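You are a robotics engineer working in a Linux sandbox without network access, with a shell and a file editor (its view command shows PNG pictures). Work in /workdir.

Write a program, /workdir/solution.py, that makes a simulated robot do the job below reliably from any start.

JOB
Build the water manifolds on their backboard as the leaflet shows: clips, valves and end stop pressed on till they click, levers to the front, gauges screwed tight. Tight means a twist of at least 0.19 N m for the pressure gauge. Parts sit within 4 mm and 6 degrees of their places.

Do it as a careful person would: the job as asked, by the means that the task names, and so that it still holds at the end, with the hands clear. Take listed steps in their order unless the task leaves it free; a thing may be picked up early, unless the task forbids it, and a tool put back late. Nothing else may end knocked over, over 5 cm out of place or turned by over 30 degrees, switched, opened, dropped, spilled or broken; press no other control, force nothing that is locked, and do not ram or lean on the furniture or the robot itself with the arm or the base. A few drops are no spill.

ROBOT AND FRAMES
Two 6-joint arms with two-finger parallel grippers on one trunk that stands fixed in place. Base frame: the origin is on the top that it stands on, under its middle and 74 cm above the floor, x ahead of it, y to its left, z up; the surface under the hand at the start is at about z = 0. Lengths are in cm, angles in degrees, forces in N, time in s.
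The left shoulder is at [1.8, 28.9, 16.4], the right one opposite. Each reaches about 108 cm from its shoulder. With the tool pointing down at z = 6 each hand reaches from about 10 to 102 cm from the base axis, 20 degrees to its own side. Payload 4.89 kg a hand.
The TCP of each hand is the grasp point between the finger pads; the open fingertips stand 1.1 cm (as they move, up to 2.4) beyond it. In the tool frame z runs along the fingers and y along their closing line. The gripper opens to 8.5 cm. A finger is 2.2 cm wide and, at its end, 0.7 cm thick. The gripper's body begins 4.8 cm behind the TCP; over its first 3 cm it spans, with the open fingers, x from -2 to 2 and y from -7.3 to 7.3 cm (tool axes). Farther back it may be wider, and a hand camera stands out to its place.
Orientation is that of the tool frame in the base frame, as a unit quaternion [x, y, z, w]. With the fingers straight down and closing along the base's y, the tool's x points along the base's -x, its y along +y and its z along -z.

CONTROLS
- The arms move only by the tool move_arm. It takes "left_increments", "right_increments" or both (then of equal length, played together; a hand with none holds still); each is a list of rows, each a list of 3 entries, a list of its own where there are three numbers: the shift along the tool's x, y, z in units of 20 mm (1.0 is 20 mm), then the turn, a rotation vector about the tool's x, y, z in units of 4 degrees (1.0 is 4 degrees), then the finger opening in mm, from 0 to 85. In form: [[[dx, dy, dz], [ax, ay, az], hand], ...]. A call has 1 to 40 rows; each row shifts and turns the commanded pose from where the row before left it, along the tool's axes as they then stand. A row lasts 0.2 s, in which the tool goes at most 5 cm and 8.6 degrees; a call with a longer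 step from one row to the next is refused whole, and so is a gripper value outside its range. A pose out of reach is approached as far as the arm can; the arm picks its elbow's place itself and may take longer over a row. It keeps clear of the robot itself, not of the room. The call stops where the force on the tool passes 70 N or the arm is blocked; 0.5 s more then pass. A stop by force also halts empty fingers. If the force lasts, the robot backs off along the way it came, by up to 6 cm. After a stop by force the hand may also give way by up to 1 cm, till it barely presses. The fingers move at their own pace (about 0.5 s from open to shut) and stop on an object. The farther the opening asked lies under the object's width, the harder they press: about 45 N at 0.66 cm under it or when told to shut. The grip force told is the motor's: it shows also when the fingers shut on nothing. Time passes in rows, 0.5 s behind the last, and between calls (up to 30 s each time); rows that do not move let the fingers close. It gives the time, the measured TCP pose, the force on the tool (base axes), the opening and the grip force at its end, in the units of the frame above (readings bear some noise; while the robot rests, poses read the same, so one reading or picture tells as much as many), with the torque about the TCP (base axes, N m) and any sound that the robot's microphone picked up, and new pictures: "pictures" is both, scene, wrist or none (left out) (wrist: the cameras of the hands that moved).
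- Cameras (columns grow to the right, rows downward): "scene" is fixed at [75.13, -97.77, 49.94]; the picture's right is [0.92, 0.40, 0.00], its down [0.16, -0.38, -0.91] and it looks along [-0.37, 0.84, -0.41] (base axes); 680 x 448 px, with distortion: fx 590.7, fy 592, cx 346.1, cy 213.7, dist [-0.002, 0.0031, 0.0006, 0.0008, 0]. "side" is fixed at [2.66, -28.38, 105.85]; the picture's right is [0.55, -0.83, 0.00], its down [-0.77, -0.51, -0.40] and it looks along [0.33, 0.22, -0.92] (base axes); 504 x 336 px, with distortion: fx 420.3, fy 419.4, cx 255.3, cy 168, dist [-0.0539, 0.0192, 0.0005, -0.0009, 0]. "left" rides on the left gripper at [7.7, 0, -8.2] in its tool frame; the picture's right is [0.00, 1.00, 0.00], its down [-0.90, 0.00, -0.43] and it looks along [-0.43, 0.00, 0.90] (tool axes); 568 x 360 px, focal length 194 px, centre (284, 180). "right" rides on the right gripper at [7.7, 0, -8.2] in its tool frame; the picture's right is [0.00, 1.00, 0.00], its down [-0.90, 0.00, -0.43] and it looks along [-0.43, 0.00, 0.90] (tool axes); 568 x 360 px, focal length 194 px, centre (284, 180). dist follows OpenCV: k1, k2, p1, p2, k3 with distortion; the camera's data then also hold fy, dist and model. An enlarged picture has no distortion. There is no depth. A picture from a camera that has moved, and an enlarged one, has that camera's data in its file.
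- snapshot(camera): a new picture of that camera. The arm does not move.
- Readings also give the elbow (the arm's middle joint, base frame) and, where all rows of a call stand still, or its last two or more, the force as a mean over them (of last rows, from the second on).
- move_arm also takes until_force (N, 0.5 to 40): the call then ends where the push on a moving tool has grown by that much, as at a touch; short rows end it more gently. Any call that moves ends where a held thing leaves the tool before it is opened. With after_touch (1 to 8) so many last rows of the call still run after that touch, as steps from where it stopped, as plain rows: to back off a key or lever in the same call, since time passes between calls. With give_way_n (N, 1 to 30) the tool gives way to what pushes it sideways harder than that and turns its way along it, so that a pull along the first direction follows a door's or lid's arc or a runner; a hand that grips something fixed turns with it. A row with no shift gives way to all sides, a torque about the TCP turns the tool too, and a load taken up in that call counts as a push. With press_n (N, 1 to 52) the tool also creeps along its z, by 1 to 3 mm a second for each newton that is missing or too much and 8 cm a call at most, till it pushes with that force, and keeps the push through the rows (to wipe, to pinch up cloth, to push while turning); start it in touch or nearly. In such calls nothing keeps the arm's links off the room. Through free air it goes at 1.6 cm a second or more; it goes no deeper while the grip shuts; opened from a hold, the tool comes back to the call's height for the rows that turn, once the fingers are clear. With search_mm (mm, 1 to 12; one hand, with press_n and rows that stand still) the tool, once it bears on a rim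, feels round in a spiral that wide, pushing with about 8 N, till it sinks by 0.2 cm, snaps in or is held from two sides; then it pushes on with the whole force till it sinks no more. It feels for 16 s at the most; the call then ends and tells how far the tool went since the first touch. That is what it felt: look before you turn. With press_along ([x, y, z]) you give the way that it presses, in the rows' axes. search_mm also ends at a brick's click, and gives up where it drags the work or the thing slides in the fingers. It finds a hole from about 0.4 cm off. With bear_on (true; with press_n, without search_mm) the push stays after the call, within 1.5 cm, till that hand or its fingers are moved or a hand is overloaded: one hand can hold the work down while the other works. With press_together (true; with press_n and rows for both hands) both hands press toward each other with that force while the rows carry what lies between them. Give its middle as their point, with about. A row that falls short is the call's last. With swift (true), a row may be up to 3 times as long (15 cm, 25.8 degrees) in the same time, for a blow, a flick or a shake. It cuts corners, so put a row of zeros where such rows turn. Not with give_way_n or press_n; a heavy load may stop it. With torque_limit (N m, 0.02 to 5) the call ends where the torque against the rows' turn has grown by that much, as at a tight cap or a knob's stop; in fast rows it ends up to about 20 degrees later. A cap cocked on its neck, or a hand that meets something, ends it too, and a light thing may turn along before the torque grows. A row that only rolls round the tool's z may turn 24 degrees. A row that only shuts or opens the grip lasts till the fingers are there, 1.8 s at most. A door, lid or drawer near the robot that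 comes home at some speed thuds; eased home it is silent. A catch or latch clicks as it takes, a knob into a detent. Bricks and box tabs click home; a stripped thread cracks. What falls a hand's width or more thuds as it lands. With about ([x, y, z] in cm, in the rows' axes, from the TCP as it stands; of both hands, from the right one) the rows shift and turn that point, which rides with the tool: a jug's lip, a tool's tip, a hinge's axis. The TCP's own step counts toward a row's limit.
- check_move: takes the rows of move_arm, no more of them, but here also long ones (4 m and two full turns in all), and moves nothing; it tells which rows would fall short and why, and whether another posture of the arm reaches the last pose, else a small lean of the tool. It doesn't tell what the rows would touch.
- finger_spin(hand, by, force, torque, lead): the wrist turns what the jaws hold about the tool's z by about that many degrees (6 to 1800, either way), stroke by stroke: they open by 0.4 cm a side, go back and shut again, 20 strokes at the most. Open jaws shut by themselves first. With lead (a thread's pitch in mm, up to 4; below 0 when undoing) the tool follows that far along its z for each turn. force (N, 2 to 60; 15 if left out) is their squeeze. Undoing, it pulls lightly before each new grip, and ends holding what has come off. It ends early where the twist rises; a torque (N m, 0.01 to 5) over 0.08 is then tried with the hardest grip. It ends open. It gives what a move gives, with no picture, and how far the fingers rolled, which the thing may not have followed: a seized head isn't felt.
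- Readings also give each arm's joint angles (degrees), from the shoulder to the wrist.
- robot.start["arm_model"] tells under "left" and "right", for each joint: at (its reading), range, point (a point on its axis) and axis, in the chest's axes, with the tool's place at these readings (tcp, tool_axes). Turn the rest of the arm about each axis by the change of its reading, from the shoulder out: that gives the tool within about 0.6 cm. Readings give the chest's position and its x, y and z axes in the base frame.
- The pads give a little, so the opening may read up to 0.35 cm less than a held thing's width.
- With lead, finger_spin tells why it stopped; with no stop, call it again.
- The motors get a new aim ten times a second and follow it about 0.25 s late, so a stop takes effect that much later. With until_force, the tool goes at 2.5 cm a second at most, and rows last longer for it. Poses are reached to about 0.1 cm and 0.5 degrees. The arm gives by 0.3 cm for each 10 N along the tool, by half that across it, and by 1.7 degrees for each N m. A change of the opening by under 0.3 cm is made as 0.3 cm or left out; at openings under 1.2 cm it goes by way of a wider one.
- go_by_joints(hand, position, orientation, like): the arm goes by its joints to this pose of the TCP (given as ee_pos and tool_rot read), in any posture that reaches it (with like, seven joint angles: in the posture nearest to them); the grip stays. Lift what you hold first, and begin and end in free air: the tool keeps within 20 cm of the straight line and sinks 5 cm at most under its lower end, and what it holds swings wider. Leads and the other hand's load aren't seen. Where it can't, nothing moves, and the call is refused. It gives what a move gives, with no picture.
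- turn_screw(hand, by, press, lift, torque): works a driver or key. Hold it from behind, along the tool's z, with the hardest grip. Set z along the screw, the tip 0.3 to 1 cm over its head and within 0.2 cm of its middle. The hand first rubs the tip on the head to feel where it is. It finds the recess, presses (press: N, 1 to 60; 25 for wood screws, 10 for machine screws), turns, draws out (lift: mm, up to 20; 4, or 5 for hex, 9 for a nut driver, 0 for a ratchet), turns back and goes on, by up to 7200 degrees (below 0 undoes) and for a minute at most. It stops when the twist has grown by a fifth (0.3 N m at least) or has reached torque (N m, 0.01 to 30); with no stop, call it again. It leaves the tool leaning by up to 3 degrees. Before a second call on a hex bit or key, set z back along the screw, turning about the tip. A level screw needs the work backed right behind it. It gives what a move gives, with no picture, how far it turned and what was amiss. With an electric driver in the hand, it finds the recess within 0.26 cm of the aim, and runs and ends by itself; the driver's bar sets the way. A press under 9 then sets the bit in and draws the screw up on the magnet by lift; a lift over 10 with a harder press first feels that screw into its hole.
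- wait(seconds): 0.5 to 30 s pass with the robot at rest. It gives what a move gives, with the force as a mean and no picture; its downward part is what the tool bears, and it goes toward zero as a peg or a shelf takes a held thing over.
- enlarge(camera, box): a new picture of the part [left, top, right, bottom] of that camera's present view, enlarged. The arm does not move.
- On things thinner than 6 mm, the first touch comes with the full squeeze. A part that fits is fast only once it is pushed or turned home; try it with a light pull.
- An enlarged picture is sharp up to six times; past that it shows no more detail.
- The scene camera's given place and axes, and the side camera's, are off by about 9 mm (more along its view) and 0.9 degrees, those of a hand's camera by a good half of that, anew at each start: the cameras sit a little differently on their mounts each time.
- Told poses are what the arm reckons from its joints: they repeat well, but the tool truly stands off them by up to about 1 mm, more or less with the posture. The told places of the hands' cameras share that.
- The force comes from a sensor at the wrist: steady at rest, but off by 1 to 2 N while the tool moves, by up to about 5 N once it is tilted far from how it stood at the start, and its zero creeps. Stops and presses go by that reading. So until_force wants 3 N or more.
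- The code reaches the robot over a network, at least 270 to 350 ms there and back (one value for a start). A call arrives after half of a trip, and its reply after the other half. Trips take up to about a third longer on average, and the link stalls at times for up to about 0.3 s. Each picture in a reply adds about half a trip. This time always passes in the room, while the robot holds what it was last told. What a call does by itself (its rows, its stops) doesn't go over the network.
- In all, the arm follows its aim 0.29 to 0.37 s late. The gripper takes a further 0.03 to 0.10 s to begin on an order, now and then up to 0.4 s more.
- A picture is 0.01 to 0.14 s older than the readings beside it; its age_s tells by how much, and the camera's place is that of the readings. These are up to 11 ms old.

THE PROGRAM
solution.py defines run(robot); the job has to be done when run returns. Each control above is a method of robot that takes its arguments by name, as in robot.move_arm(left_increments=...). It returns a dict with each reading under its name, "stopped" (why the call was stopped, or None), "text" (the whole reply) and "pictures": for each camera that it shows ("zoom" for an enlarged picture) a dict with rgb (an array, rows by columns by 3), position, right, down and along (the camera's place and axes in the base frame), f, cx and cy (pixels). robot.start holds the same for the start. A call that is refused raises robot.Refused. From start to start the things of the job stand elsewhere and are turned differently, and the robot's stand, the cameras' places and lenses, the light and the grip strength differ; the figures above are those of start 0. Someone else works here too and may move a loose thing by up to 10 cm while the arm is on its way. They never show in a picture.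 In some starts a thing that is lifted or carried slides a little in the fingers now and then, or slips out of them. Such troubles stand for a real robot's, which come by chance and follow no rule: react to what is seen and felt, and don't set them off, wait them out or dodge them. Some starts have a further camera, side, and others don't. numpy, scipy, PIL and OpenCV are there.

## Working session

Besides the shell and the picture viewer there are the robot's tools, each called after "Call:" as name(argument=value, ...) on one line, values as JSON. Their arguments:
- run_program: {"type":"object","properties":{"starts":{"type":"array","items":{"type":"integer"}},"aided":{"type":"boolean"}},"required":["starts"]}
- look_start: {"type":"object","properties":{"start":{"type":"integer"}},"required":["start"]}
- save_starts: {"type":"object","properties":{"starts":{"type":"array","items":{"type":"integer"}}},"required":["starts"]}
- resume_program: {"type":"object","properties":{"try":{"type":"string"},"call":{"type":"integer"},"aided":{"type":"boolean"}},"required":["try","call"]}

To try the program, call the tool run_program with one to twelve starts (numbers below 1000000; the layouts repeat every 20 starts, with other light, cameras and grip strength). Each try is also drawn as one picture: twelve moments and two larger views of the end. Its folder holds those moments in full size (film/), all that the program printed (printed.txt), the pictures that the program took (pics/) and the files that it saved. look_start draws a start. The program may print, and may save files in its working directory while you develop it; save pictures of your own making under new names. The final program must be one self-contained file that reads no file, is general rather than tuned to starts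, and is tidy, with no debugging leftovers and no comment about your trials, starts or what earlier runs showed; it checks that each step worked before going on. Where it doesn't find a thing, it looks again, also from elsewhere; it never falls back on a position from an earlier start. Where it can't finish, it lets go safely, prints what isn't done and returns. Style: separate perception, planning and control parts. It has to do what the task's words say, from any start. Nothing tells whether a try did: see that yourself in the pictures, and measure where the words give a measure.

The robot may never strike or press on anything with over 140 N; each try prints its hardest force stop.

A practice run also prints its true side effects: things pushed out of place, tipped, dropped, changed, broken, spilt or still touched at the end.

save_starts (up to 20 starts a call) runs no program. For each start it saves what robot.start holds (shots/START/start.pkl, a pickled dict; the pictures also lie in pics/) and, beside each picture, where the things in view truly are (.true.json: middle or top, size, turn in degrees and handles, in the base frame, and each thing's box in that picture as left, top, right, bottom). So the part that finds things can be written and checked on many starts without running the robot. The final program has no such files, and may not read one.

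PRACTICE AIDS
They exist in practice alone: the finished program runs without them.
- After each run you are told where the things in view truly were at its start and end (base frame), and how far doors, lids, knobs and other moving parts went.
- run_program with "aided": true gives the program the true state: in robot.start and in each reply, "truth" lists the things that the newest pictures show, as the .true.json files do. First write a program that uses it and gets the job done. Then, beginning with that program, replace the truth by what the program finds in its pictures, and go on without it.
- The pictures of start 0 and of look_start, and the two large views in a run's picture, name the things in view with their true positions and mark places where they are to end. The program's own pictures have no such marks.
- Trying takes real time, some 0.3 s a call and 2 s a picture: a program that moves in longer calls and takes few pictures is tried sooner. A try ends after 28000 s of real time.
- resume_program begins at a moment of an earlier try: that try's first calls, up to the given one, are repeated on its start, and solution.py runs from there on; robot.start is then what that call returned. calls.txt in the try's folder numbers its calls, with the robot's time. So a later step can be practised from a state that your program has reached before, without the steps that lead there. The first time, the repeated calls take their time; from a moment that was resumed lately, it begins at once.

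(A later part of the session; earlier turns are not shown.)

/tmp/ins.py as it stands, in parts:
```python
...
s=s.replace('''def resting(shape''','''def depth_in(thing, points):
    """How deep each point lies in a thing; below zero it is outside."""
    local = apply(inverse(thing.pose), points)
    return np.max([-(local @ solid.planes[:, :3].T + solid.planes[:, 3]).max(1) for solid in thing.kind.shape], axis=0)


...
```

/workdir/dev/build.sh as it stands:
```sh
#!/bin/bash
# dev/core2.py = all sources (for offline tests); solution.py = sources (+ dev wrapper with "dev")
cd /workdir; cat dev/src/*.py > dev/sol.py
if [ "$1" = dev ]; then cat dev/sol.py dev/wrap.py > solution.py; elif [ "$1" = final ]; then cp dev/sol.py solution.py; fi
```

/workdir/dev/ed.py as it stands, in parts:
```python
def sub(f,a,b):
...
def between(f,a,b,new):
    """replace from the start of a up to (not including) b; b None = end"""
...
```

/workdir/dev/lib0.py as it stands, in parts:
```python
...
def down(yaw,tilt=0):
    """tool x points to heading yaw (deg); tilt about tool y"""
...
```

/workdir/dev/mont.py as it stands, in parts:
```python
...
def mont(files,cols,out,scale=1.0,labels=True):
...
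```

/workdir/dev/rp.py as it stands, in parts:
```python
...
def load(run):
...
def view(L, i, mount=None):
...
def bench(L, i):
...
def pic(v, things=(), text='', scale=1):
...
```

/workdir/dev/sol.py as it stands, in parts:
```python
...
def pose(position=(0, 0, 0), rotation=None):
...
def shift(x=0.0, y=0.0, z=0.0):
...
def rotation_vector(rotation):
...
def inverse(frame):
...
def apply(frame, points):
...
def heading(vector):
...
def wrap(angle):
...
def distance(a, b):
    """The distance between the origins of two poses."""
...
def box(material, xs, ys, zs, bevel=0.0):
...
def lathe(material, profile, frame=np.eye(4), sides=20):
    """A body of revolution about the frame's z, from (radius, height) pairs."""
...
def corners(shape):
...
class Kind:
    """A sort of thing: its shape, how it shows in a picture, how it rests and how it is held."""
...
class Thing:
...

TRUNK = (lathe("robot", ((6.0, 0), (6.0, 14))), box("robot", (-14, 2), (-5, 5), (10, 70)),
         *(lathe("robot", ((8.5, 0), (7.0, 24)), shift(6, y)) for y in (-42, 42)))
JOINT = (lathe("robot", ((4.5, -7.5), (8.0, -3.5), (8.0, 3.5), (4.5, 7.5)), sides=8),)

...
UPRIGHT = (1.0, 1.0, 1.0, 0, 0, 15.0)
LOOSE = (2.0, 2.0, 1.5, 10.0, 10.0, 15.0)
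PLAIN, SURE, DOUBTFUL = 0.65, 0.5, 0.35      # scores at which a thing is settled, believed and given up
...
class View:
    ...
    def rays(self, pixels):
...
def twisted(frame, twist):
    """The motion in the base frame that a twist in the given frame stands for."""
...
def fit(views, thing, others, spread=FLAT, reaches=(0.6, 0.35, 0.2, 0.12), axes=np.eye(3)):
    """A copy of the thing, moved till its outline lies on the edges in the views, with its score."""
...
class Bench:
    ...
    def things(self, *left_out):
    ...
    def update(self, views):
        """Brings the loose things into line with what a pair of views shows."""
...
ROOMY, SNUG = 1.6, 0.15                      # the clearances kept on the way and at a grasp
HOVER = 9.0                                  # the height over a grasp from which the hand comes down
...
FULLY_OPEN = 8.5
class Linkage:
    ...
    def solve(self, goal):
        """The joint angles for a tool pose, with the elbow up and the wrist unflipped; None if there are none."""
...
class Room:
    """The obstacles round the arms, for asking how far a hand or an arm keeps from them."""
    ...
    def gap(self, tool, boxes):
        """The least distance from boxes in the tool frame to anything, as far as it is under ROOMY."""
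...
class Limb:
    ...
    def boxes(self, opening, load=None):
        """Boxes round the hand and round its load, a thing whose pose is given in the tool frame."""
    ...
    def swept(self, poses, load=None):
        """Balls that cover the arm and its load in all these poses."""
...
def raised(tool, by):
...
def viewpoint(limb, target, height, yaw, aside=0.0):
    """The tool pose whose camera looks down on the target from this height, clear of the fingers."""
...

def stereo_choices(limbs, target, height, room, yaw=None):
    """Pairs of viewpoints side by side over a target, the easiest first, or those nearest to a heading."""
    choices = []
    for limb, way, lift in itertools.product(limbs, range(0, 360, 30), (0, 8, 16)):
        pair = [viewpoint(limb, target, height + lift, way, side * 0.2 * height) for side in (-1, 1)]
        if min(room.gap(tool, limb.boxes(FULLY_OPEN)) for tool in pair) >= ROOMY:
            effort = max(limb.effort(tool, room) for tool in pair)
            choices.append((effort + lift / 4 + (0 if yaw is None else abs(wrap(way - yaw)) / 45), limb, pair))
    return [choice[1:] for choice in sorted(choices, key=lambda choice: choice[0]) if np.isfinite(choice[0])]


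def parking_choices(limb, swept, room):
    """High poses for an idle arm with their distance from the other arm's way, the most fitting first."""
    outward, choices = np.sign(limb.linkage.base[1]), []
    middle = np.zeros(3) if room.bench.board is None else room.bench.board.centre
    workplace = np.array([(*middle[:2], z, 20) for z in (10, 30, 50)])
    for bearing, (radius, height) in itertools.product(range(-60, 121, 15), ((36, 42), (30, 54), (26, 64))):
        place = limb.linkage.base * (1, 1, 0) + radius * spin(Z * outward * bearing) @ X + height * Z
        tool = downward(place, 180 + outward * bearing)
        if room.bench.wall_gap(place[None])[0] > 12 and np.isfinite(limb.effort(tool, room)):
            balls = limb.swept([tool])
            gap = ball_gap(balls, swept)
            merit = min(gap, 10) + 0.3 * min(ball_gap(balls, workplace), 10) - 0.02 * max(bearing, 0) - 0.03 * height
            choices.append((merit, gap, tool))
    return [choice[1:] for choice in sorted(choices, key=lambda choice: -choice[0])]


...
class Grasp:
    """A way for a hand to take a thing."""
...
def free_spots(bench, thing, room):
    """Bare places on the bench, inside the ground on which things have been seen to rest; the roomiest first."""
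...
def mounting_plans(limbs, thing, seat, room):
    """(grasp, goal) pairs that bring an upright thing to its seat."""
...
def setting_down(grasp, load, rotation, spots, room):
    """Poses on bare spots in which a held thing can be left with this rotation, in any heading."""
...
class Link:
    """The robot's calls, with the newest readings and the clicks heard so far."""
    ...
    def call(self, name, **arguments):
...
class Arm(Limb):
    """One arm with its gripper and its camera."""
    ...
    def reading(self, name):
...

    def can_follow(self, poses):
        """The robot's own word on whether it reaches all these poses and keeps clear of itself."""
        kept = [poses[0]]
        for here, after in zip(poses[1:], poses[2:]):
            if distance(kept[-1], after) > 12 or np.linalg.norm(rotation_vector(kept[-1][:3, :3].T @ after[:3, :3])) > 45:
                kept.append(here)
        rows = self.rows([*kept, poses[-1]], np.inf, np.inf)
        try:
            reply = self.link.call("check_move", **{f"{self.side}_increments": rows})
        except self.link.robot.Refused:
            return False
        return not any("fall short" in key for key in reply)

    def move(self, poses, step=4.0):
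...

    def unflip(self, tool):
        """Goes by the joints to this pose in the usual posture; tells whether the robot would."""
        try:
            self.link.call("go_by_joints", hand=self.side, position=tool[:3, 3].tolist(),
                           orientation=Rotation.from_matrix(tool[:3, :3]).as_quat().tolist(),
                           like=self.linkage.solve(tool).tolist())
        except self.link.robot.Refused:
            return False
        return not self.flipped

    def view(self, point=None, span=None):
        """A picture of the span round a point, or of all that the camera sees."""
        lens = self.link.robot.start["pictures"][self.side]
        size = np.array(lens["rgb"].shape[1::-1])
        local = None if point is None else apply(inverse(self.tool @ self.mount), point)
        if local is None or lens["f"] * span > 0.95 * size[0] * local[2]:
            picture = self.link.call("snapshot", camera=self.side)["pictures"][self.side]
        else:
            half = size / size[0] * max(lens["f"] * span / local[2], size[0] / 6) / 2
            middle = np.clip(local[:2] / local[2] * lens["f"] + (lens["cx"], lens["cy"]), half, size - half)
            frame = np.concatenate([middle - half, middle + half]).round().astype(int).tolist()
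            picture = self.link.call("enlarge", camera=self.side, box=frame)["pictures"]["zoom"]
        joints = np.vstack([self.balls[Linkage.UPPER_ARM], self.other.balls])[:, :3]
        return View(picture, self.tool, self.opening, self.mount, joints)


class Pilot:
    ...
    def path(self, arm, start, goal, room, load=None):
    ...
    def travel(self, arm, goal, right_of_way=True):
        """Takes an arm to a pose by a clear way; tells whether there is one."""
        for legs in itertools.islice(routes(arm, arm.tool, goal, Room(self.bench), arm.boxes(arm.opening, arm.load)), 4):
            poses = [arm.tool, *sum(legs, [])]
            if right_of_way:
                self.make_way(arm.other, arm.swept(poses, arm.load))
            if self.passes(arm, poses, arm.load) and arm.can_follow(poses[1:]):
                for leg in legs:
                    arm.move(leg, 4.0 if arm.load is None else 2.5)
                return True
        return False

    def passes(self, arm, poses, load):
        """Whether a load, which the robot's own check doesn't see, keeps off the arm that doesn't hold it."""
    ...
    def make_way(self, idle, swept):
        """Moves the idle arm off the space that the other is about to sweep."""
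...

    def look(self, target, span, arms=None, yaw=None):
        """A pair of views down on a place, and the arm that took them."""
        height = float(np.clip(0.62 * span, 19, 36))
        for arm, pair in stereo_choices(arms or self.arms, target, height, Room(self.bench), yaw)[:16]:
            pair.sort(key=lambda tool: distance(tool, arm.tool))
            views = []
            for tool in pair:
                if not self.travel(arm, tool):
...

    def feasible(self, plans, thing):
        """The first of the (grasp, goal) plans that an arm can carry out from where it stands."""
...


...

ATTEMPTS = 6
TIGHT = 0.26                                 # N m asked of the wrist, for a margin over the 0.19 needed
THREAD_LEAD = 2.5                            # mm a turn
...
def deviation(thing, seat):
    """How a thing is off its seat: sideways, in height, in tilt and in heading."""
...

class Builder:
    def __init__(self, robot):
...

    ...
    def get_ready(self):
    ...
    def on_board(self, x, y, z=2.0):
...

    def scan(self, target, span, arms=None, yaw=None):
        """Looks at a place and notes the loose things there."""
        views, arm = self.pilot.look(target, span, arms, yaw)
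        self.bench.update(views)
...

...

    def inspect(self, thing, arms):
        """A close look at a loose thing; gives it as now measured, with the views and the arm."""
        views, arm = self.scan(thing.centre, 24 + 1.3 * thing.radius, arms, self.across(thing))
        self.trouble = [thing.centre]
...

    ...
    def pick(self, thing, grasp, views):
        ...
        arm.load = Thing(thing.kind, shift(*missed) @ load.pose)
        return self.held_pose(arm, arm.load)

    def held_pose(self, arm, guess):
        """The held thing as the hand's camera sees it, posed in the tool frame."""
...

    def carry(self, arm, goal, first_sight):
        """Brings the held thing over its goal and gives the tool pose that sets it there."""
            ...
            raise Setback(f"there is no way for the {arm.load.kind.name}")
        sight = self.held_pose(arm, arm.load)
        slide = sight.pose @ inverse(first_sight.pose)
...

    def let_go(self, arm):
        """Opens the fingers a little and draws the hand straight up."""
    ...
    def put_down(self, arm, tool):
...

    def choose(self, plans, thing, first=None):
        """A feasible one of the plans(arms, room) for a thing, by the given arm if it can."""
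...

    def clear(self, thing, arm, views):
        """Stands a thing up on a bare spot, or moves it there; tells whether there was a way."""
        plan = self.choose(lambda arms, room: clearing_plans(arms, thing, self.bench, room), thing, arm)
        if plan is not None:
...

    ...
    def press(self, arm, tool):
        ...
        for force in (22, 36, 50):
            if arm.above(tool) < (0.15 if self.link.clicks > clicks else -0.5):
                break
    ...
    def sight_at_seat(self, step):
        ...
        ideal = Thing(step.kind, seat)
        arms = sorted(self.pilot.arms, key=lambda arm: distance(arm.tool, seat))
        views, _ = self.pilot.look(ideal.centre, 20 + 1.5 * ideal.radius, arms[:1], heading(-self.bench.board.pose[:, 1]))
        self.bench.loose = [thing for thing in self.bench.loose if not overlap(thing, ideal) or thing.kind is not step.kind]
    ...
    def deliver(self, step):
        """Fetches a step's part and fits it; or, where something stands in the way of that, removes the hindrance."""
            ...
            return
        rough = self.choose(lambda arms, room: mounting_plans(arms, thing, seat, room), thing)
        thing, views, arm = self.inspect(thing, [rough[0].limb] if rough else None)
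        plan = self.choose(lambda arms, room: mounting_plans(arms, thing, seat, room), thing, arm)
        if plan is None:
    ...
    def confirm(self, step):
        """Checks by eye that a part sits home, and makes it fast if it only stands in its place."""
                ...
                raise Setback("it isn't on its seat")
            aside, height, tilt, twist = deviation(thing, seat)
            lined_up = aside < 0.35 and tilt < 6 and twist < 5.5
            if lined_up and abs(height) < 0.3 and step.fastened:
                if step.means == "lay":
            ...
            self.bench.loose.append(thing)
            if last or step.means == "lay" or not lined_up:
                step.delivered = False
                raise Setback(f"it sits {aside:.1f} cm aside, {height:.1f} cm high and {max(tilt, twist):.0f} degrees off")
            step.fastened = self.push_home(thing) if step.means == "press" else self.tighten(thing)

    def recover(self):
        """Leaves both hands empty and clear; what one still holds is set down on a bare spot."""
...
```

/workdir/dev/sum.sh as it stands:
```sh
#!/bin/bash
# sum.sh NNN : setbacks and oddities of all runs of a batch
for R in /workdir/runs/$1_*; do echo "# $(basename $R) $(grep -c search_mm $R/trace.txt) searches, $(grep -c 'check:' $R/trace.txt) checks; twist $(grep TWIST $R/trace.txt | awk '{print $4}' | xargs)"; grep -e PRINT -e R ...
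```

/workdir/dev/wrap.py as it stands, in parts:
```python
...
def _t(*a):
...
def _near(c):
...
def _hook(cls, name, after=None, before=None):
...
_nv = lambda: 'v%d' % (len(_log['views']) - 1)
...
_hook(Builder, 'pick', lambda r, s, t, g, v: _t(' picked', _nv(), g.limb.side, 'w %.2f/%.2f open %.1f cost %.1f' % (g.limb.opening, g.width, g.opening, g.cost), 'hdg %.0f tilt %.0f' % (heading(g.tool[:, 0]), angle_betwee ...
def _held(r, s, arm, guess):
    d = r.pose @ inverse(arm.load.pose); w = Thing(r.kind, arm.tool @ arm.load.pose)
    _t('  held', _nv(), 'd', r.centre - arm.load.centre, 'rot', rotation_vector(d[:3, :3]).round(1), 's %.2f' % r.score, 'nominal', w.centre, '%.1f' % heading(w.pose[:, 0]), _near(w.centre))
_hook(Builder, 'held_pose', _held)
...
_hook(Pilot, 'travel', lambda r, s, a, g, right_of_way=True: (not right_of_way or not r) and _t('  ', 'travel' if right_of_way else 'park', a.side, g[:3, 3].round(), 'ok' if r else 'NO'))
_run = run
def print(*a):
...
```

View /workdir/runs/018_start2/film.png

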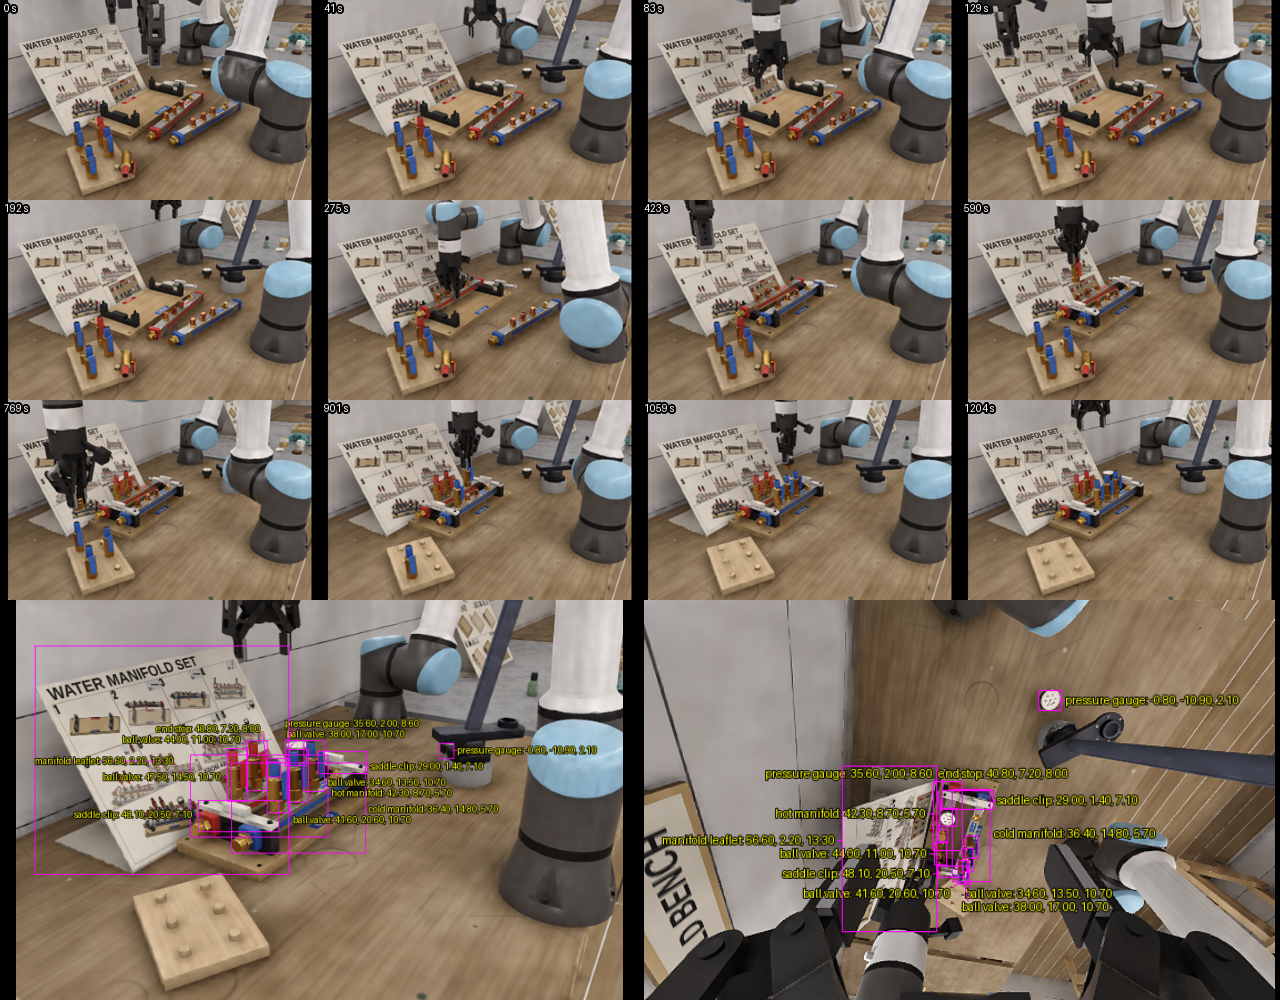

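```bash
cd /workdir && python - <<'EOF'
import sys; sys.path.insert(0,'/workdir/dev')
from rp import *
L=load('018_start11')
last=None
for i,d in enumerate(L):
    v=[t['centre'] for t in d['truth'] if 'ball' in t['name'] and t['centre'][0]<26 and t['centre'][1]>36]
    if v!=last: print(i,d['call'],v,d['tool'][:3,3]); last=v
L2=load('018_start2')
mont([pic(view(L2,i),[Thing(Kind('t',TRUNK,((0,0,0),()),1),np.eye(4))],str(i)) for i in (20,21,22,23)]+[cv2.resize(cv2.imread('/workdir/shots/11/pics/000_scene.png'),(568,360)),cv2.resize(cv2.imread('/workdir/runs/018_start11/film/'+sorted(__import__('os').listdir('/workdir/runs/018_start11/film'))[1]),(568,360))],2,'/workdir/dev/m.png')
EOF
head -12 runs/018_start11/trace.txt | cut -c1-200
```

```text
0 7 [[25.0, 38.5, 6.0]] [ 34.   -14.    41.98]
2 13 [[16.4, 44.9, 1.1]] [52.97 12.96 41.86]
[8 8s] board v1 backboard c=[39.47  5.65  3.6 ] yaw=-89.6 lean=0.0 s=0.69
[9 17s]    go_by_ l {'position': [40.0, 30.0, 44.0], 'orientation': [6.123233995736766e-17, 1.0, 6.123233995736766e-17, 3.749399456654644e-33], 'like': [-2.3670921960325164, -19.137525411520137, 0.0, 
[17 26s] leaflet v3 leaflet c=[62.02  9.37 13.25] yaw=-91.5 lean=0.0 s=0.82
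[28 43s]    park right [ 41. -33.  42.] ok
[44 69s] calib left v9 [ 7.33  0.09 -8.35] off [0. 0. 0.] backboard c=[39.51  5.01  3.6 ] yaw=-89.9 lean=0.0 s=0.88
[47 76s]    park left [42. 42. 42.] ok
[71 114s] calib right v15 [ 7.76  0.04 -7.97] off [ 0.03 -0.   -0.  ] backboard c=[39.51  5.01  3.6 ] yaw=-89.9 lean=0.0 s=0.88
[79 124s]  scan left v17 [39. 39.  2.] 56 loose 5
[87 138s]  scan right v19 [21.  5.  2.] 56 loose 7
[95 155s]  scan right v21 [ 28. -28.   2.] 56 loose 10
[103 168s]  scan right v23 [ 47. -30.   2.] 56 loose 11
[103 168s]    known valve block c=[32.06 38.98  1.4 ] yaw=-61.1 lean=0.0 s=0.93
```

View /workdir/dev/m.png

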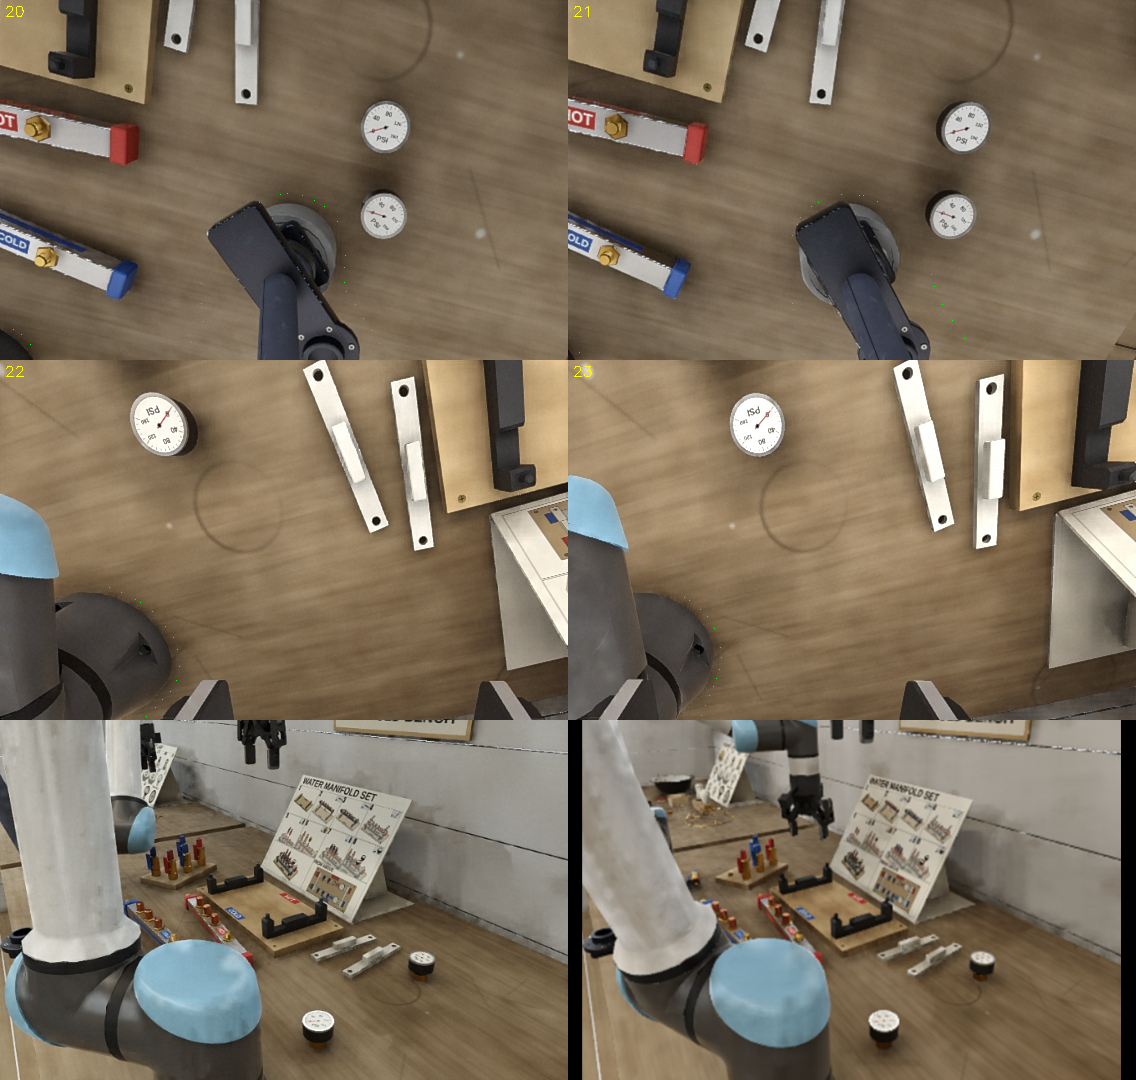

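```bash
cd /workdir && python - <<'EOF'
import sys; sys.path.insert(0,'/workdir/dev')
from rp import *
L=load('018_start2')
a,b=view(L,20),view(L,21)
def tri(p,q):
    A=[];B=[]
    for v,u in ((a,p),(b,q)):
        r=v.rays(np.array([u],float))[0]; M=np.eye(3)-np.outer(r,r); A.append(M);B.append(M@v.eye)
    return np.linalg.lstsq(np.vstack(A),np.concatenate(B),rcond=None)[0]
print(a.eye,b.eye)
for n,p,q in [('c1',(207,232),(229,233)),('c2',(256,203),(276,204)),('screw',(329,329),(337,329)),('screw2',(352,347),(355,347)),('post',(280,277),(293,276))]: print(n,tri(p,q))
for z in (0,4,6):
    r=a.rays(np.array([[336,248.],[295,203]])); print(z,a.eye+r*(z-a.eye[2])/r[:,2:])
EOF
cat > solution.py <<'EOF'
import numpy as np
def run(robot):
    def g():
        r=robot.snapshot(camera='right'); return [t['centre'] for t in r['truth'] if 'ball' in t['name'] and t['centre'][0]<26]
    print(robot.start['left_joint angles'],robot.start['left_ee_pos'],g())
    r=robot.go_by_joints(hand='left',position=[40,30,44],orientation=[0,1,0,0],like=[-2.4,-19.1,0,94,75,90,-2.4])
    print(r['left_joint angles'],g())
EOF
```

```text
[ 12.01 -15.05  52.71] [19.09 -2.97 52.66]
c1 [ 7.23  2.29 10.94]
c2 [ 7.   -2.28  9.32]
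screw [-5.86 -1.93 11.08]
screw2 [-8.9  -2.63 10.45]
post [ 0.58 -0.64 10.28]
0 [[-2.46 -4.28  0.  ]
 [ 3.92 -3.11  0.  ]]
4 [[-1.36 -5.1   4.  ]
 [ 4.53 -4.01  4.  ]]
6 [[-0.82 -5.51  6.  ]
 [ 4.84 -4.47  6.  ]]
```

Call:
resume_program(try="018_start11", call=8, aided=true)

```text
start 11: the program ran to its end; ended at 17 s after 3 calls; force stops 0; side effects: none; picture: runs/019_start11/film.png
truly, at the start (base frame, cm): hot manifold middle [25.7, 2.5, 2.8], turned -95.0 degrees; cold manifold middle [15.0, 7.4, 2.8], turned -86.0 degrees; saddle clip middle [44.3, -18.7, 1.1], turned -92.0 degrees; saddle clip middle [45.8, -25.2, 1.1], turned -81.0 degrees; ball valve middle [25.0, 38.5, 6.0], turned -61.0 degrees; ball valve middle [33.1, 36.1, 6.0], turned -61.0 degrees; ball valve middle [35.5, 44.3, 6.0], turned -61.0 degrees; ball valve middle [27.8, 33.2, 6.0], turned -61.0 degrees; ball valve middle [38.4, 39.0, 6.0], turned -61.0 degrees; end stop middle [30.6, 41.6, 3.3], turned -61.0 degrees; pressure gauge middle [24.1, -37.4, 2.1], turned -57.0 degrees; pressure gauge middle [49.0, -33.8, 2.1], turned -115.0 degrees; wire guard middle [40.5, 111.5, 3.4], turned -90.0 degrees; manifold leaflet middle [62.2, 9.3, 13.3], turned -92.0 degrees
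truly, at the end (base frame, cm): hot manifold middle [25.7, 2.5, 2.8], turned -95.0 degrees; cold manifold middle [15.0, 7.4, 2.8], turned -86.0 degrees; saddle clip middle [44.3, -18.7, 1.1], turned -92.0 degrees; saddle clip middle [45.8, -25.2, 1.1], turned -81.0 degrees; ball valve middle [25.4, 39.7, 6.2], turned -67.0 degrees; ball valve middle [33.1, 36.1, 6.0], turned -61.0 degrees; ball valve middle [35.5, 44.3, 6.0], turned -61.0 degrees; ball valve middle [27.8, 33.2, 6.0], turned -61.0 degrees; ball valve middle [38.4, 39.0, 6.0], turned -61.0 degrees; end stop middle [30.6, 41.6, 3.3], turned -61.0 degrees; pressure gauge middle [24.1, -37.4, 2.1], turned -57.0 degrees; pressure gauge middle [49.0, -33.8, 2.1], turned -115.0 degrees; valve block middle [32.1, 39.0, 1.4], turned -61.0 degrees
[-65.5, 51.6, 0.0, 2.5, 234.1, -90.0, 114.5] [41.04, 86.55, 41.58] [[25.0, 38.5, 6.0]]
[-2.4, -19.2, 0.0, 92.0, 72.8, 90.0, -2.4] [[25.4, 39.7, 6.2]]
```

```bash
cd /workdir && cat dev/sol.py > solution.py && cat >> solution.py <<'EOF'
def run(robot):
    def g():
        r=robot.snapshot(camera='right'); return [t['centre'] for t in r['truth'] if 'ball' in t['name'] and t['centre'][0]<26]
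    link=Link(robot); link.readings.update(robot.wait(seconds=9)); print('waited',g())
    robot.start['pictures']={s:dict(right=X,down=Y,along=Z,position=Z) for s in ('left','right')}
    import pickle; robot.start['arm_model']=pickle.load(open('/workdir/shots/11/start.pkl','rb'))['arm_model'] if 'arm_model' not in robot.start else robot.start['arm_model']
    arm=Arm(link,'left'); t0=arm.tool
    for a,r in ((45,54),(35,52),(20,50),(0,46),(-15,42)):
        arm.move([pose((6+r*np.cos(np.radians(a)),42+r*np.sin(np.radians(a)),44),t0[:3,:3])]); print(arm.reading('joint angles'),g())
    r=robot.go_by_joints(hand='left',position=[40,30,44],orientation=[0,1,0,0],like=[-2.4,-19.1,0,94,75,90,-2.4])
    robot.wait(seconds=2)
    print(r['left_joint angles'],g())
EOF
```

```text
(no output)
```

Call:
resume_program(try="018_start11", call=8, aided=true)

```text
start 11: the program ran to its end; ended at 41 s after 15 calls; force stops 0; side effects: none; picture: runs/020_start11/film.png
truly, at the start (base frame, cm): hot manifold middle [25.7, 2.5, 2.8], turned -95.0 degrees; cold manifold middle [15.0, 7.4, 2.8], turned -86.0 degrees; saddle clip middle [44.3, -18.7, 1.1], turned -92.0 degrees; saddle clip middle [45.8, -25.2, 1.1], turned -81.0 degrees; ball valve middle [25.0, 38.5, 6.0], turned -61.0 degrees; ball valve middle [33.1, 36.1, 6.0], turned -61.0 degrees; ball valve middle [35.5, 44.3, 6.0], turned -61.0 degrees; ball valve middle [27.8, 33.2, 6.0], turned -61.0 degrees; ball valve middle [38.4, 39.0, 6.0], turned -61.0 degrees; end stop middle [30.6, 41.6, 3.3], turned -61.0 degrees; pressure gauge middle [24.1, -37.4, 2.1], turned -57.0 degrees; pressure gauge middle [49.0, -33.8, 2.1], turned -115.0 degrees; wire guard middle [40.5, 111.5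, 3.4], turned -90.0 degrees; manifold leaflet middle [62.2, 9.3, 13.3], turned -92.0 degrees
truly, at the end (base frame, cm): hot manifold middle [25.7, 2.5, 2.8], turned -95.0 degrees; cold manifold middle [15.0, 7.4, 2.8], turned -86.0 degrees; saddle clip middle [44.3, -18.7, 1.1], turned -92.0 degrees; saddle clip middle [45.8, -25.2, 1.1], turned -81.0 degrees; ball valve middle [25.0, 38.5, 6.0], turned -61.0 degrees; ball valve middle [33.1, 36.1, 6.0], turned -61.0 degrees; ball valve middle [35.5, 44.3, 6.0], turned -61.0 degrees; ball valve middle [27.8, 33.2, 6.0], turned -61.0 degrees; ball valve middle [38.4, 39.0, 6.0], turned -61.0 degrees; end stop middle [30.6, 41.6, 3.3], turned -61.0 degrees; pressure gauge middle [24.1, -37.4, 2.1], turned -57.0 degrees; pressure gauge middle [49.0, -33.8, 2.1], turned -115.0 degrees; valve block middle [32.0, 38.9, 1.4], turned -61.0 degrees
waited [[25.0, 38.5, 6.0]]
[-59.2  43.2   0.   14.7 238.  -90.1 120.8] [[25.0, 38.5, 6.0]]
[-50.3  36.3   0.   26.9 243.4 -89.7 129.8] [[25.0, 38.5, 6.0]]
[-35.4  31.5   0.   35.1 246.4 -90.4 144.8] [[25.0, 38.5, 6.0]]
[-17.   23.6   0.   47.3 251.  -89.7 163.1] [[25.0, 38.5, 6.0]]
[ -3.9  16.3   0.   57.3 253.9 -90.  175.3] [[25.0, 38.5, 6.0]]
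[-2.5, -19.2, 0.0, 91.9, 72.7, 90.0, -2.3] [[25.0, 38.5, 6.0]]
```

```bash
cd /workdir; grep -e finger -e TWIST runs/018_start3/trace.txt | cut -c1-60,150-260; cat > solution.py <<'EOF'
import numpy as np
def run(robot):
    h='right' if robot.start['right_ee_pos'][2]<15 else 'left'
    def g(r):
        T=[t for t in r['truth'] if 'gauge' in t['name']]
        t=min(T,key=lambda t:np.linalg.norm(np.array(t['centre'])[:2]-r[h+'_ee_pos'][:2])); return t['yaw']
    def step(a):
        r=robot.move_arm(**{h+'_increments':[[[0,0,0],[0,0,a/4],0]]+[[[0,0,0],[0,0,0],0]]*2},pictures='wrist'); return '%.2f@%d%s'%(r[h+'_moment'][2],g(r),r.get('heard') or '')
    print('grip',step(0),step(0))
    print('on',*[step(1) for k in range(5)])
    print('back',*[step(-3) for k in range(14)])
    print('on',*[step(2) for k in range(27)])
EOF
```

```text
[557 1084s]    finger l {'by': 900, 'force': 25, 'torque': 0rolled', 900.0)]
[558 1136s]    finger l {'by': 900, 'force': 25, 'torque': 0the wrist rose to the torque asked for  [('fingers rolled', 520.0)]
[560 1139s]   TWIST 0.22
[596 1267s]    finger l {'by': 900, 'force': 25, 'torque': 0led', 900.0)]
[597 1321s]    finger l {'by': 900, 'force': 25, 'torque': 0 the wrist rose to the torque asked for  [('fingers rolled', 521.0)]
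[599 1324s]   TWIST 0.31
```

Call:
resume_program(try="018_start3", call=560, aided=true)

```text
start 3: the program ran to its end; ended at 1226 s after 48 calls; force stops 0; side effects: mf gauge is still touched; picture: runs/021_start3/film.png
truly, at the start (base frame, cm): hot manifold middle [27.5, -0.9, 2.8], turned -83.0 degrees; cold manifold middle [16.1, 13.3, 2.8], turned -96.0 degrees; saddle clip middle [33.4, -22.7, 1.1], turned -88.0 degrees; saddle clip middle [37.0, -30.4, 1.1], turned -105.0 degrees; ball valve middle [29.2, 37.7, 6.0], turned -60.0 degrees; ball valve middle [35.0, 37.7, 2.9], turned 103.0 degrees; ball valve middle [39.6, 43.6, 6.0], turned -60.0 degrees; ball valve middle [32.1, 32.5, 6.0], turned -60.0 degrees; ball valve middle [42.6, 38.4, 6.0], turned -60.0 degrees; end stop middle [34.8, 40.9, 3.3], turned -60.0 degrees; pressure gauge middle [24.1, -31.3, 2.1], turned -75.0 degrees; pressure gauge middle [31.0, -38.7, 2.1], turned -58.0 degrees; manifold leaflet middle [60.1, -4.1, 13.3], turned -98.0 degrees; valve block middle [36.3, 38.3, 1.4], turned -60.0 degrees
truly, at the end (base frame, cm): hot manifold middle [43.8, 6.3, 5.7], turned -90.0 degrees; cold manifold middle [35.2, 6.2, 5.7], turned -90.0 degrees; saddle clip middle [39.5, 18.5, 7.1], turned -90.0 degrees; saddle clip middle [39.5, -8.5, 7.1], turned -90.0 degrees; ball valve middle [34.8, 14.0, 10.7], turned -90.0 degrees; ball valve middle [34.8, 4.0, 10.7], turned -90.0 degrees; ball valve middle [34.8, 9.0, 10.7], turned -90.0 degrees; ball valve middle [43.3, 14.1, 10.7], turned -90.0 degrees; ball valve middle [43.3, 9.1, 10.7], turned -91.0 degrees; end stop middle [43.7, 4.1, 8.0], turned 169.0 degrees; pressure gauge middle [43.7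, -3.2, 8.6], turned -55.0 degrees; pressure gauge middle [31.0, -38.7, 2.1], turned -58.0 degrees; manifold leaflet middle [60.1, -4.1, 13.3], turned -98.0 degrees; valve block middle [36.3, 38.3, 1.4], turned -60.0 degrees
grip 0.21@-45 0.23@-45
on 0.31@-46 0.32@-47 0.32@-48 0.34@-49 0.34@-49
back -0.33@-47 -0.29@-45 -0.22@-41 -0.20@-38 -0.17@-36 -0.11@-32 -0.06@-29 -0.06@-26 -0.04@-23 -0.04@-20 -0.06@-17 -0.02@-14 -0.03@-11 -0.03@-8
on 0.05@-10 0.05@-12 0.04@-14 0.05@-16 0.05@-18 0.03@-20 0.04@-22 0.05@-24 0.05@-26 0.06@-28 0.07@-30 0.10@-31 0.15@-33 0.14@-35 0.18@-37 0.22@-39 0.23@-41 0.26@-43 0.31@-45 0.32@-47 0.35@-49 0.34@-51 0.34@-53 0.35@-55 0.81@-55 1.09@-55 1.29@-55
```

```bash
cd /workdir && python - <<'EOF'
import sys; sys.path.insert(0,'dev')
from ed import *
between('m','TRUNK = (','JOINT = (','''TRUNK = (lathe("robot", ((5.2, 0), (5.2, 9))), box("robot", (-12, 7.5), (-3.0, 3.0), (8.5, 12)),
         box("robot", (-14, 2.6), (-2.6, 2.6), (12, 70)),
         *(lathe("robot", ((8.0, 0), (6.5, 10), (6.5, 24)), shift(6, y)) for y in (-42, 42)))
''')
between('l','''def stereo_choices(''','''def parking_choices(''','''def stereo_choices(limbs, target, height, room, yaw=None):
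    """Pairs of viewpoints side by side, over a target or else beside it; the easiest first, or those nearest a heading."""
    for slants in ((0.0,), (-0.6, 0.6)):
        choices = []
        for limb, way, lift, slant in itertools.product(limbs, range(0, 360, 30), (0, 8, 16), slants):
            pair = [viewpoint(limb, target, height + lift, way, (slant + side) * height) for side in (-0.2, 0.2)]
            if min(room.gap(tool, limb.boxes(FULLY_OPEN)) for tool in pair) >= ROOMY:
                effort = max(limb.effort(tool, room) for tool in pair)
                choices.append((effort + lift / 4 + (0 if yaw is None else abs(wrap(way - yaw)) / 45), limb, pair))
        choices.sort(key=lambda choice: choice[0])
        for limb in dict.fromkeys(choice[1] for choice in choices):
            yield from [choice[1:] for choice in choices if choice[1] is limb and np.isfinite(choice[0])][:5]


''')
sub('c','''stereo_choices(arms or self.arms, target, height, Room(self.bench), yaw)[:16]:''','''itertools.chain(*(stereo_choices(group, target, height, Room(self.bench), yaw)
                                           for group in self.groups(first))):''')
sub('c','''    def look(self, target, span, arms=None, yaw=None):
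        """A pair of views down on a place, and the arm that took them."""''','''    def groups(self, first):
        """The arms in the order in which to try them: together, or the given one before the other."""
        return [self.arms] if first is None else [[arm] for arm in sorted(self.arms, key=lambda arm: arm is not first)]

    def look(self, target, span, first=None, yaw=None):
        """A pair of views down on a place, and the arm that took them."""''')
between('c','''    def can_follow(self, poses):''','''        try:
            reply = self.link.call("check_move"''','''    def can_follow(self, legs):
        """The robot's own word on whether it can follow these lists of poses and keep clear of itself."""
        kept = [self.tool]
        for leg in legs:
            for here, after in zip(leg, leg[1:]):
                if distance(kept[-1], after) > 14 or np.linalg.norm(rotation_vector(kept[-1][:3, :3].T @ after[:3, :3])) > 45:
                    kept.append(here)
            kept += leg[-1:]
        rows = self.rows(kept[1:], np.inf, np.inf)
''')
sub('c','arm.can_follow(poses[1:])','arm.can_follow(legs)')
between('c','''    def feasible(self''',None,'''    def feasible(self, plans, thing, first=None):
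        """The first of the (grasp, goal) pairs from plans(arms, room) that an arm can carry out."""
        whole, cleared = Room(self.bench), Room(self.bench, thing)
        for grasp, goal in itertools.chain(*(itertools.islice(plans(arms, cleared), 40) for arms in self.groups(first))):
            arm, load = grasp.limb, grasp.load(thing)
            release = goal @ inverse(load.pose)
            there = self.path(arm, arm.tool, raised(grasp.tool, HOVER), whole)
            onward = there and self.path(arm, grasp.tool, raised(release, HOVER / 2), cleared, load)
            if onward:
                laden = [grasp.tool, *sum(onward, []), release]
                self.make_way(arm.other, np.vstack([arm.swept([arm.tool, *sum(there, [])]), arm.swept(laden, load)]))
                if self.passes(arm, laden, load) and arm.can_follow([*there, [grasp.tool], *onward, [release]]):
                    return grasp, goal
        return None
''')
between('c','''    def unflip(self, tool):''','''    def view(self''','''    def unflip(self, tool):
        """Swings round to face a pose, then goes there by the joints into the usual posture; tells whether it did."""
        like, hub, start = self.linkage.solve(tool), pose(self.linkage.base), self.tool
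        swing = self.linkage.axes[0] * (like[0] - self.reading("joint angles")[0])
        inward = (self.linkage.base - start[:3, 3]) * (0.2, 0.2, 0)
        way = [twisted(hub, (0, 0, 0, *(share * swing))) @ shift(*(share * inward)) @ start
               for share in np.linspace(0.1, 1, 10)]
        if self.can_follow([way]):
            self.move(way)
        try:
            self.link.call("go_by_joints", hand=self.side, position=tool[:3, 3].tolist(),
                           orientation=Rotation.from_matrix(tool[:3, :3]).as_quat().tolist(), like=like.tolist())
        except self.link.robot.Refused:
            return False
        return not self.flipped

''')
between('j','''    def choose(self''','''    def clear(self''','')
sub('j','self.choose(lambda arms, room: clearing_plans','self.pilot.feasible(lambda arms, room: clearing_plans')
sub('j','''        rough = self.choose(lambda arms, room: mounting_plans(arms, thing, seat, room), thing)
        thing, views, arm = self.inspect(thing, [rough[0].limb] if rough else None)
        plan = self.choose(''','''        rough = self.pilot.feasible(lambda arms, room: mounting_plans(arms, thing, seat, room), thing)
        thing, views, arm = self.inspect(thing, rough[0].limb if rough else None)
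        plan = self.pilot.feasible(''')
sub('j','''    def scan(self, target, span, arms=None, yaw=None):''','''    def scan(self, target, span, first=None, yaw=None):''')
sub('j','self.pilot.look(target, span, arms, yaw)','self.pilot.look(target, span, first, yaw)')
sub('j','def inspect(self, thing, arms):','def inspect(self, thing, first):')
sub('j','1.3 * thing.radius, arms, self.across','1.3 * thing.radius, first, self.across')
sub('j','''        arms = sorted(self.pilot.arms, key=lambda arm: distance(arm.tool, seat))
        views, _ = self.pilot.look(ideal.centre, 20 + 1.5 * ideal.radius, arms[:1], heading''','''        nearest = min(self.pilot.arms, key=lambda arm: distance(arm.tool, seat))
        views, _ = self.pilot.look(ideal.centre, 20 + 1.5 * ideal.radius, nearest, heading''')
between('j','''    def held_pose(self''','''    def carry(self''','''    def held_pose(self, arm, slides=(0.0,)):
        """The held thing as the hand's camera sees it, posed in the tool frame; it may have slid so far down."""
        tool, kind = arm.tool, arm.load.kind
        view = arm.view(apply(tool, (0, 0, 2.5)), 15 + 0.6 * arm.load.radius)
        sights = [fit([view], Thing(kind, raised(tool @ arm.load.pose, -slide)), [], IN_HAND,
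                      (0.5, 0.3, 0.15, 0.1, 0.08), tool[:3, :3]) for slide in slides]
        best = max(sights, key=lambda sight: sight.score + 0.04 * (sight is sights[0]))
        return Thing(kind, inverse(tool) @ best.pose, best.score)

''')
sub('j','return self.held_pose(arm, arm.load)','return self.held_pose(arm)')
sub('j','sight = self.held_pose(arm, arm.load)','sight = self.held_pose(arm, (0.0, 0.5, 1.0, 1.6))')
sub('p','LOOSE = (2.0','IN_HAND = (0.5, 0.05, 0.5, 0.5, 6.0, 6.0)\nLOOSE = (2.0')
sub('j','TIGHT = 0.26 ','TIGHT = 0.30 ')
sub('j','(0.15 if self.link.clicks > clicks else -0.5)','(0.15 if self.link.clicks > clicks else -0.8)')
sub('w','def _held(r, s, arm, guess):','def _held(r, s, arm, slides=None):')
sub('w',"'s %.2f' % r.score, 'nominal'","'s %.2f' % r.score, 'SLID' if slides and _near(w.centre) and np.linalg.norm(_near(w.centre)[0][1] - w.centre) > .25 else '', 'nominal'")
between('j','''    def recover(self):''',None,'''    def set_aside(self, arm):
        """Puts what a hand holds down on a bare spot."""
        held, room = Thing(arm.load.kind, arm.tool @ arm.load.pose), Room(self.bench)
        grasp = Grasp(arm, arm.tool, arm.opening, arm.opening + 1.0, 0.0)
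        for goal in setting_down(grasp, arm.load, held.pose[:3, :3], free_spots(self.bench, held, room), room):
            tool = goal @ inverse(arm.load.pose)
            if self.pilot.travel(arm, raised(tool, HOVER / 2)):
                return self.put_down(arm, tool)
        self.put_down(arm, raised(arm.tool, -apply(held.pose, corners(held.kind.shape))[:, 2].min()))

    def recover(self, step):
        """Leaves both hands empty and clear of everything."""
        for arm in self.pilot.arms:
            if arm.load is not None and arm.opening < 0.5:
                self.trouble.append(arm.tool[:3, 3] * (1, 1, 0) + 2 * Z)
            elif arm.load is not None:
                arm.move([raised(arm.tool, HOVER / 2)], 1.0)
                self.set_aside(arm)
                step.delivered = False
            if arm.tool[2, 3] < 22 or arm.load is not None:
                self.let_go(arm)

    def complete(self, step):
        """Works at a step till it is seen to be done; tells whether it is."""
        upset = False
        for _ in range(ATTEMPTS):
            try:
                if upset:
                    self.recover(step)
                if not step.delivered:
                    self.deliver(step)
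                if step.delivered:
                    self.confirm(step)
                    return True
                upset = False
            except Setback as setback:
                print(f"{step.name}: {setback}")
                upset = True
        self.recover(step)
        return False

    def review(self):
        """Looks over the finished board, and opens the steps again whose parts no longer seem to sit home."""
        board = self.bench.board
        views, _ = self.pilot.look(self.on_board(0, 0, 9), 42, yaw=heading(-board.pose[:, 1]))
        for step in self.steps:
            sight = fit(views, step.thing, self.bench.things(step.thing), UPRIGHT, (0.4, 0.25, 0.15))
            if step.means != "lay" and (sight.score < SURE or not sits_home(sight, step.thing.pose)):
                self.bench.mounted.remove(step.thing)
                step.thing = None

    def build(self):
        self.get_ready()
        if all(self.complete(step) for step in self.steps):
            self.review()
            for step in self.steps:
                if step.thing is None:
                    self.complete(step)


def run(robot):
    builder = Builder(robot)
    try:
        builder.build()
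    except (Setback, robot.Refused) as reason:
        print(f"stopped: {reason}")
    undone = [step.name for step in builder.steps if step.thing is None]
    print("not done: " + ", ".join(undone) if undone else "all steps done and checked")
''')
sub('j','''class Builder:''','''def lined_up(thing, seat):
    aside, _, tilt, twist = deviation(thing, seat)
    return aside < 0.35 and tilt < 6 and twist < 5.5


def sits_home(thing, seat):
    return lined_up(thing, seat) and abs(deviation(thing, seat)[1]) < 0.35


class Builder:''')
sub('j','''            aside, height, tilt, twist = deviation(thing, seat)
            lined_up = aside < 0.35 and tilt < 6 and twist < 5.5
            if lined_up and abs(height) < 0.3 and step.fastened:''','''            if sits_home(thing, seat) and step.fastened:''')
sub('j','''or not lined_up:
                step.delivered = False
''','''or not lined_up(thing, seat):
                step.delivered = False
                aside, height, tilt, twist = deviation(thing, seat)
''')
sub('j','ATTEMPTS = 6','ATTEMPTS = 8')
sub('w',"_run = run","_hook(Builder, 'review', lambda r, s: _t('REVIEW', _nv(), [x.name for x in s.steps if x.thing is None]))\n_run = run")
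EOF
sed -i 's/grep -e PRINT -e REFUSED/grep -e PRINT -e REFUSED -e SLID -e "REVIEW.*\x27"/' dev/sum.sh; dev/build.sh dev; python -m pyflakes solution.py 2>/dev/null | head
```

```text
(no output)
```

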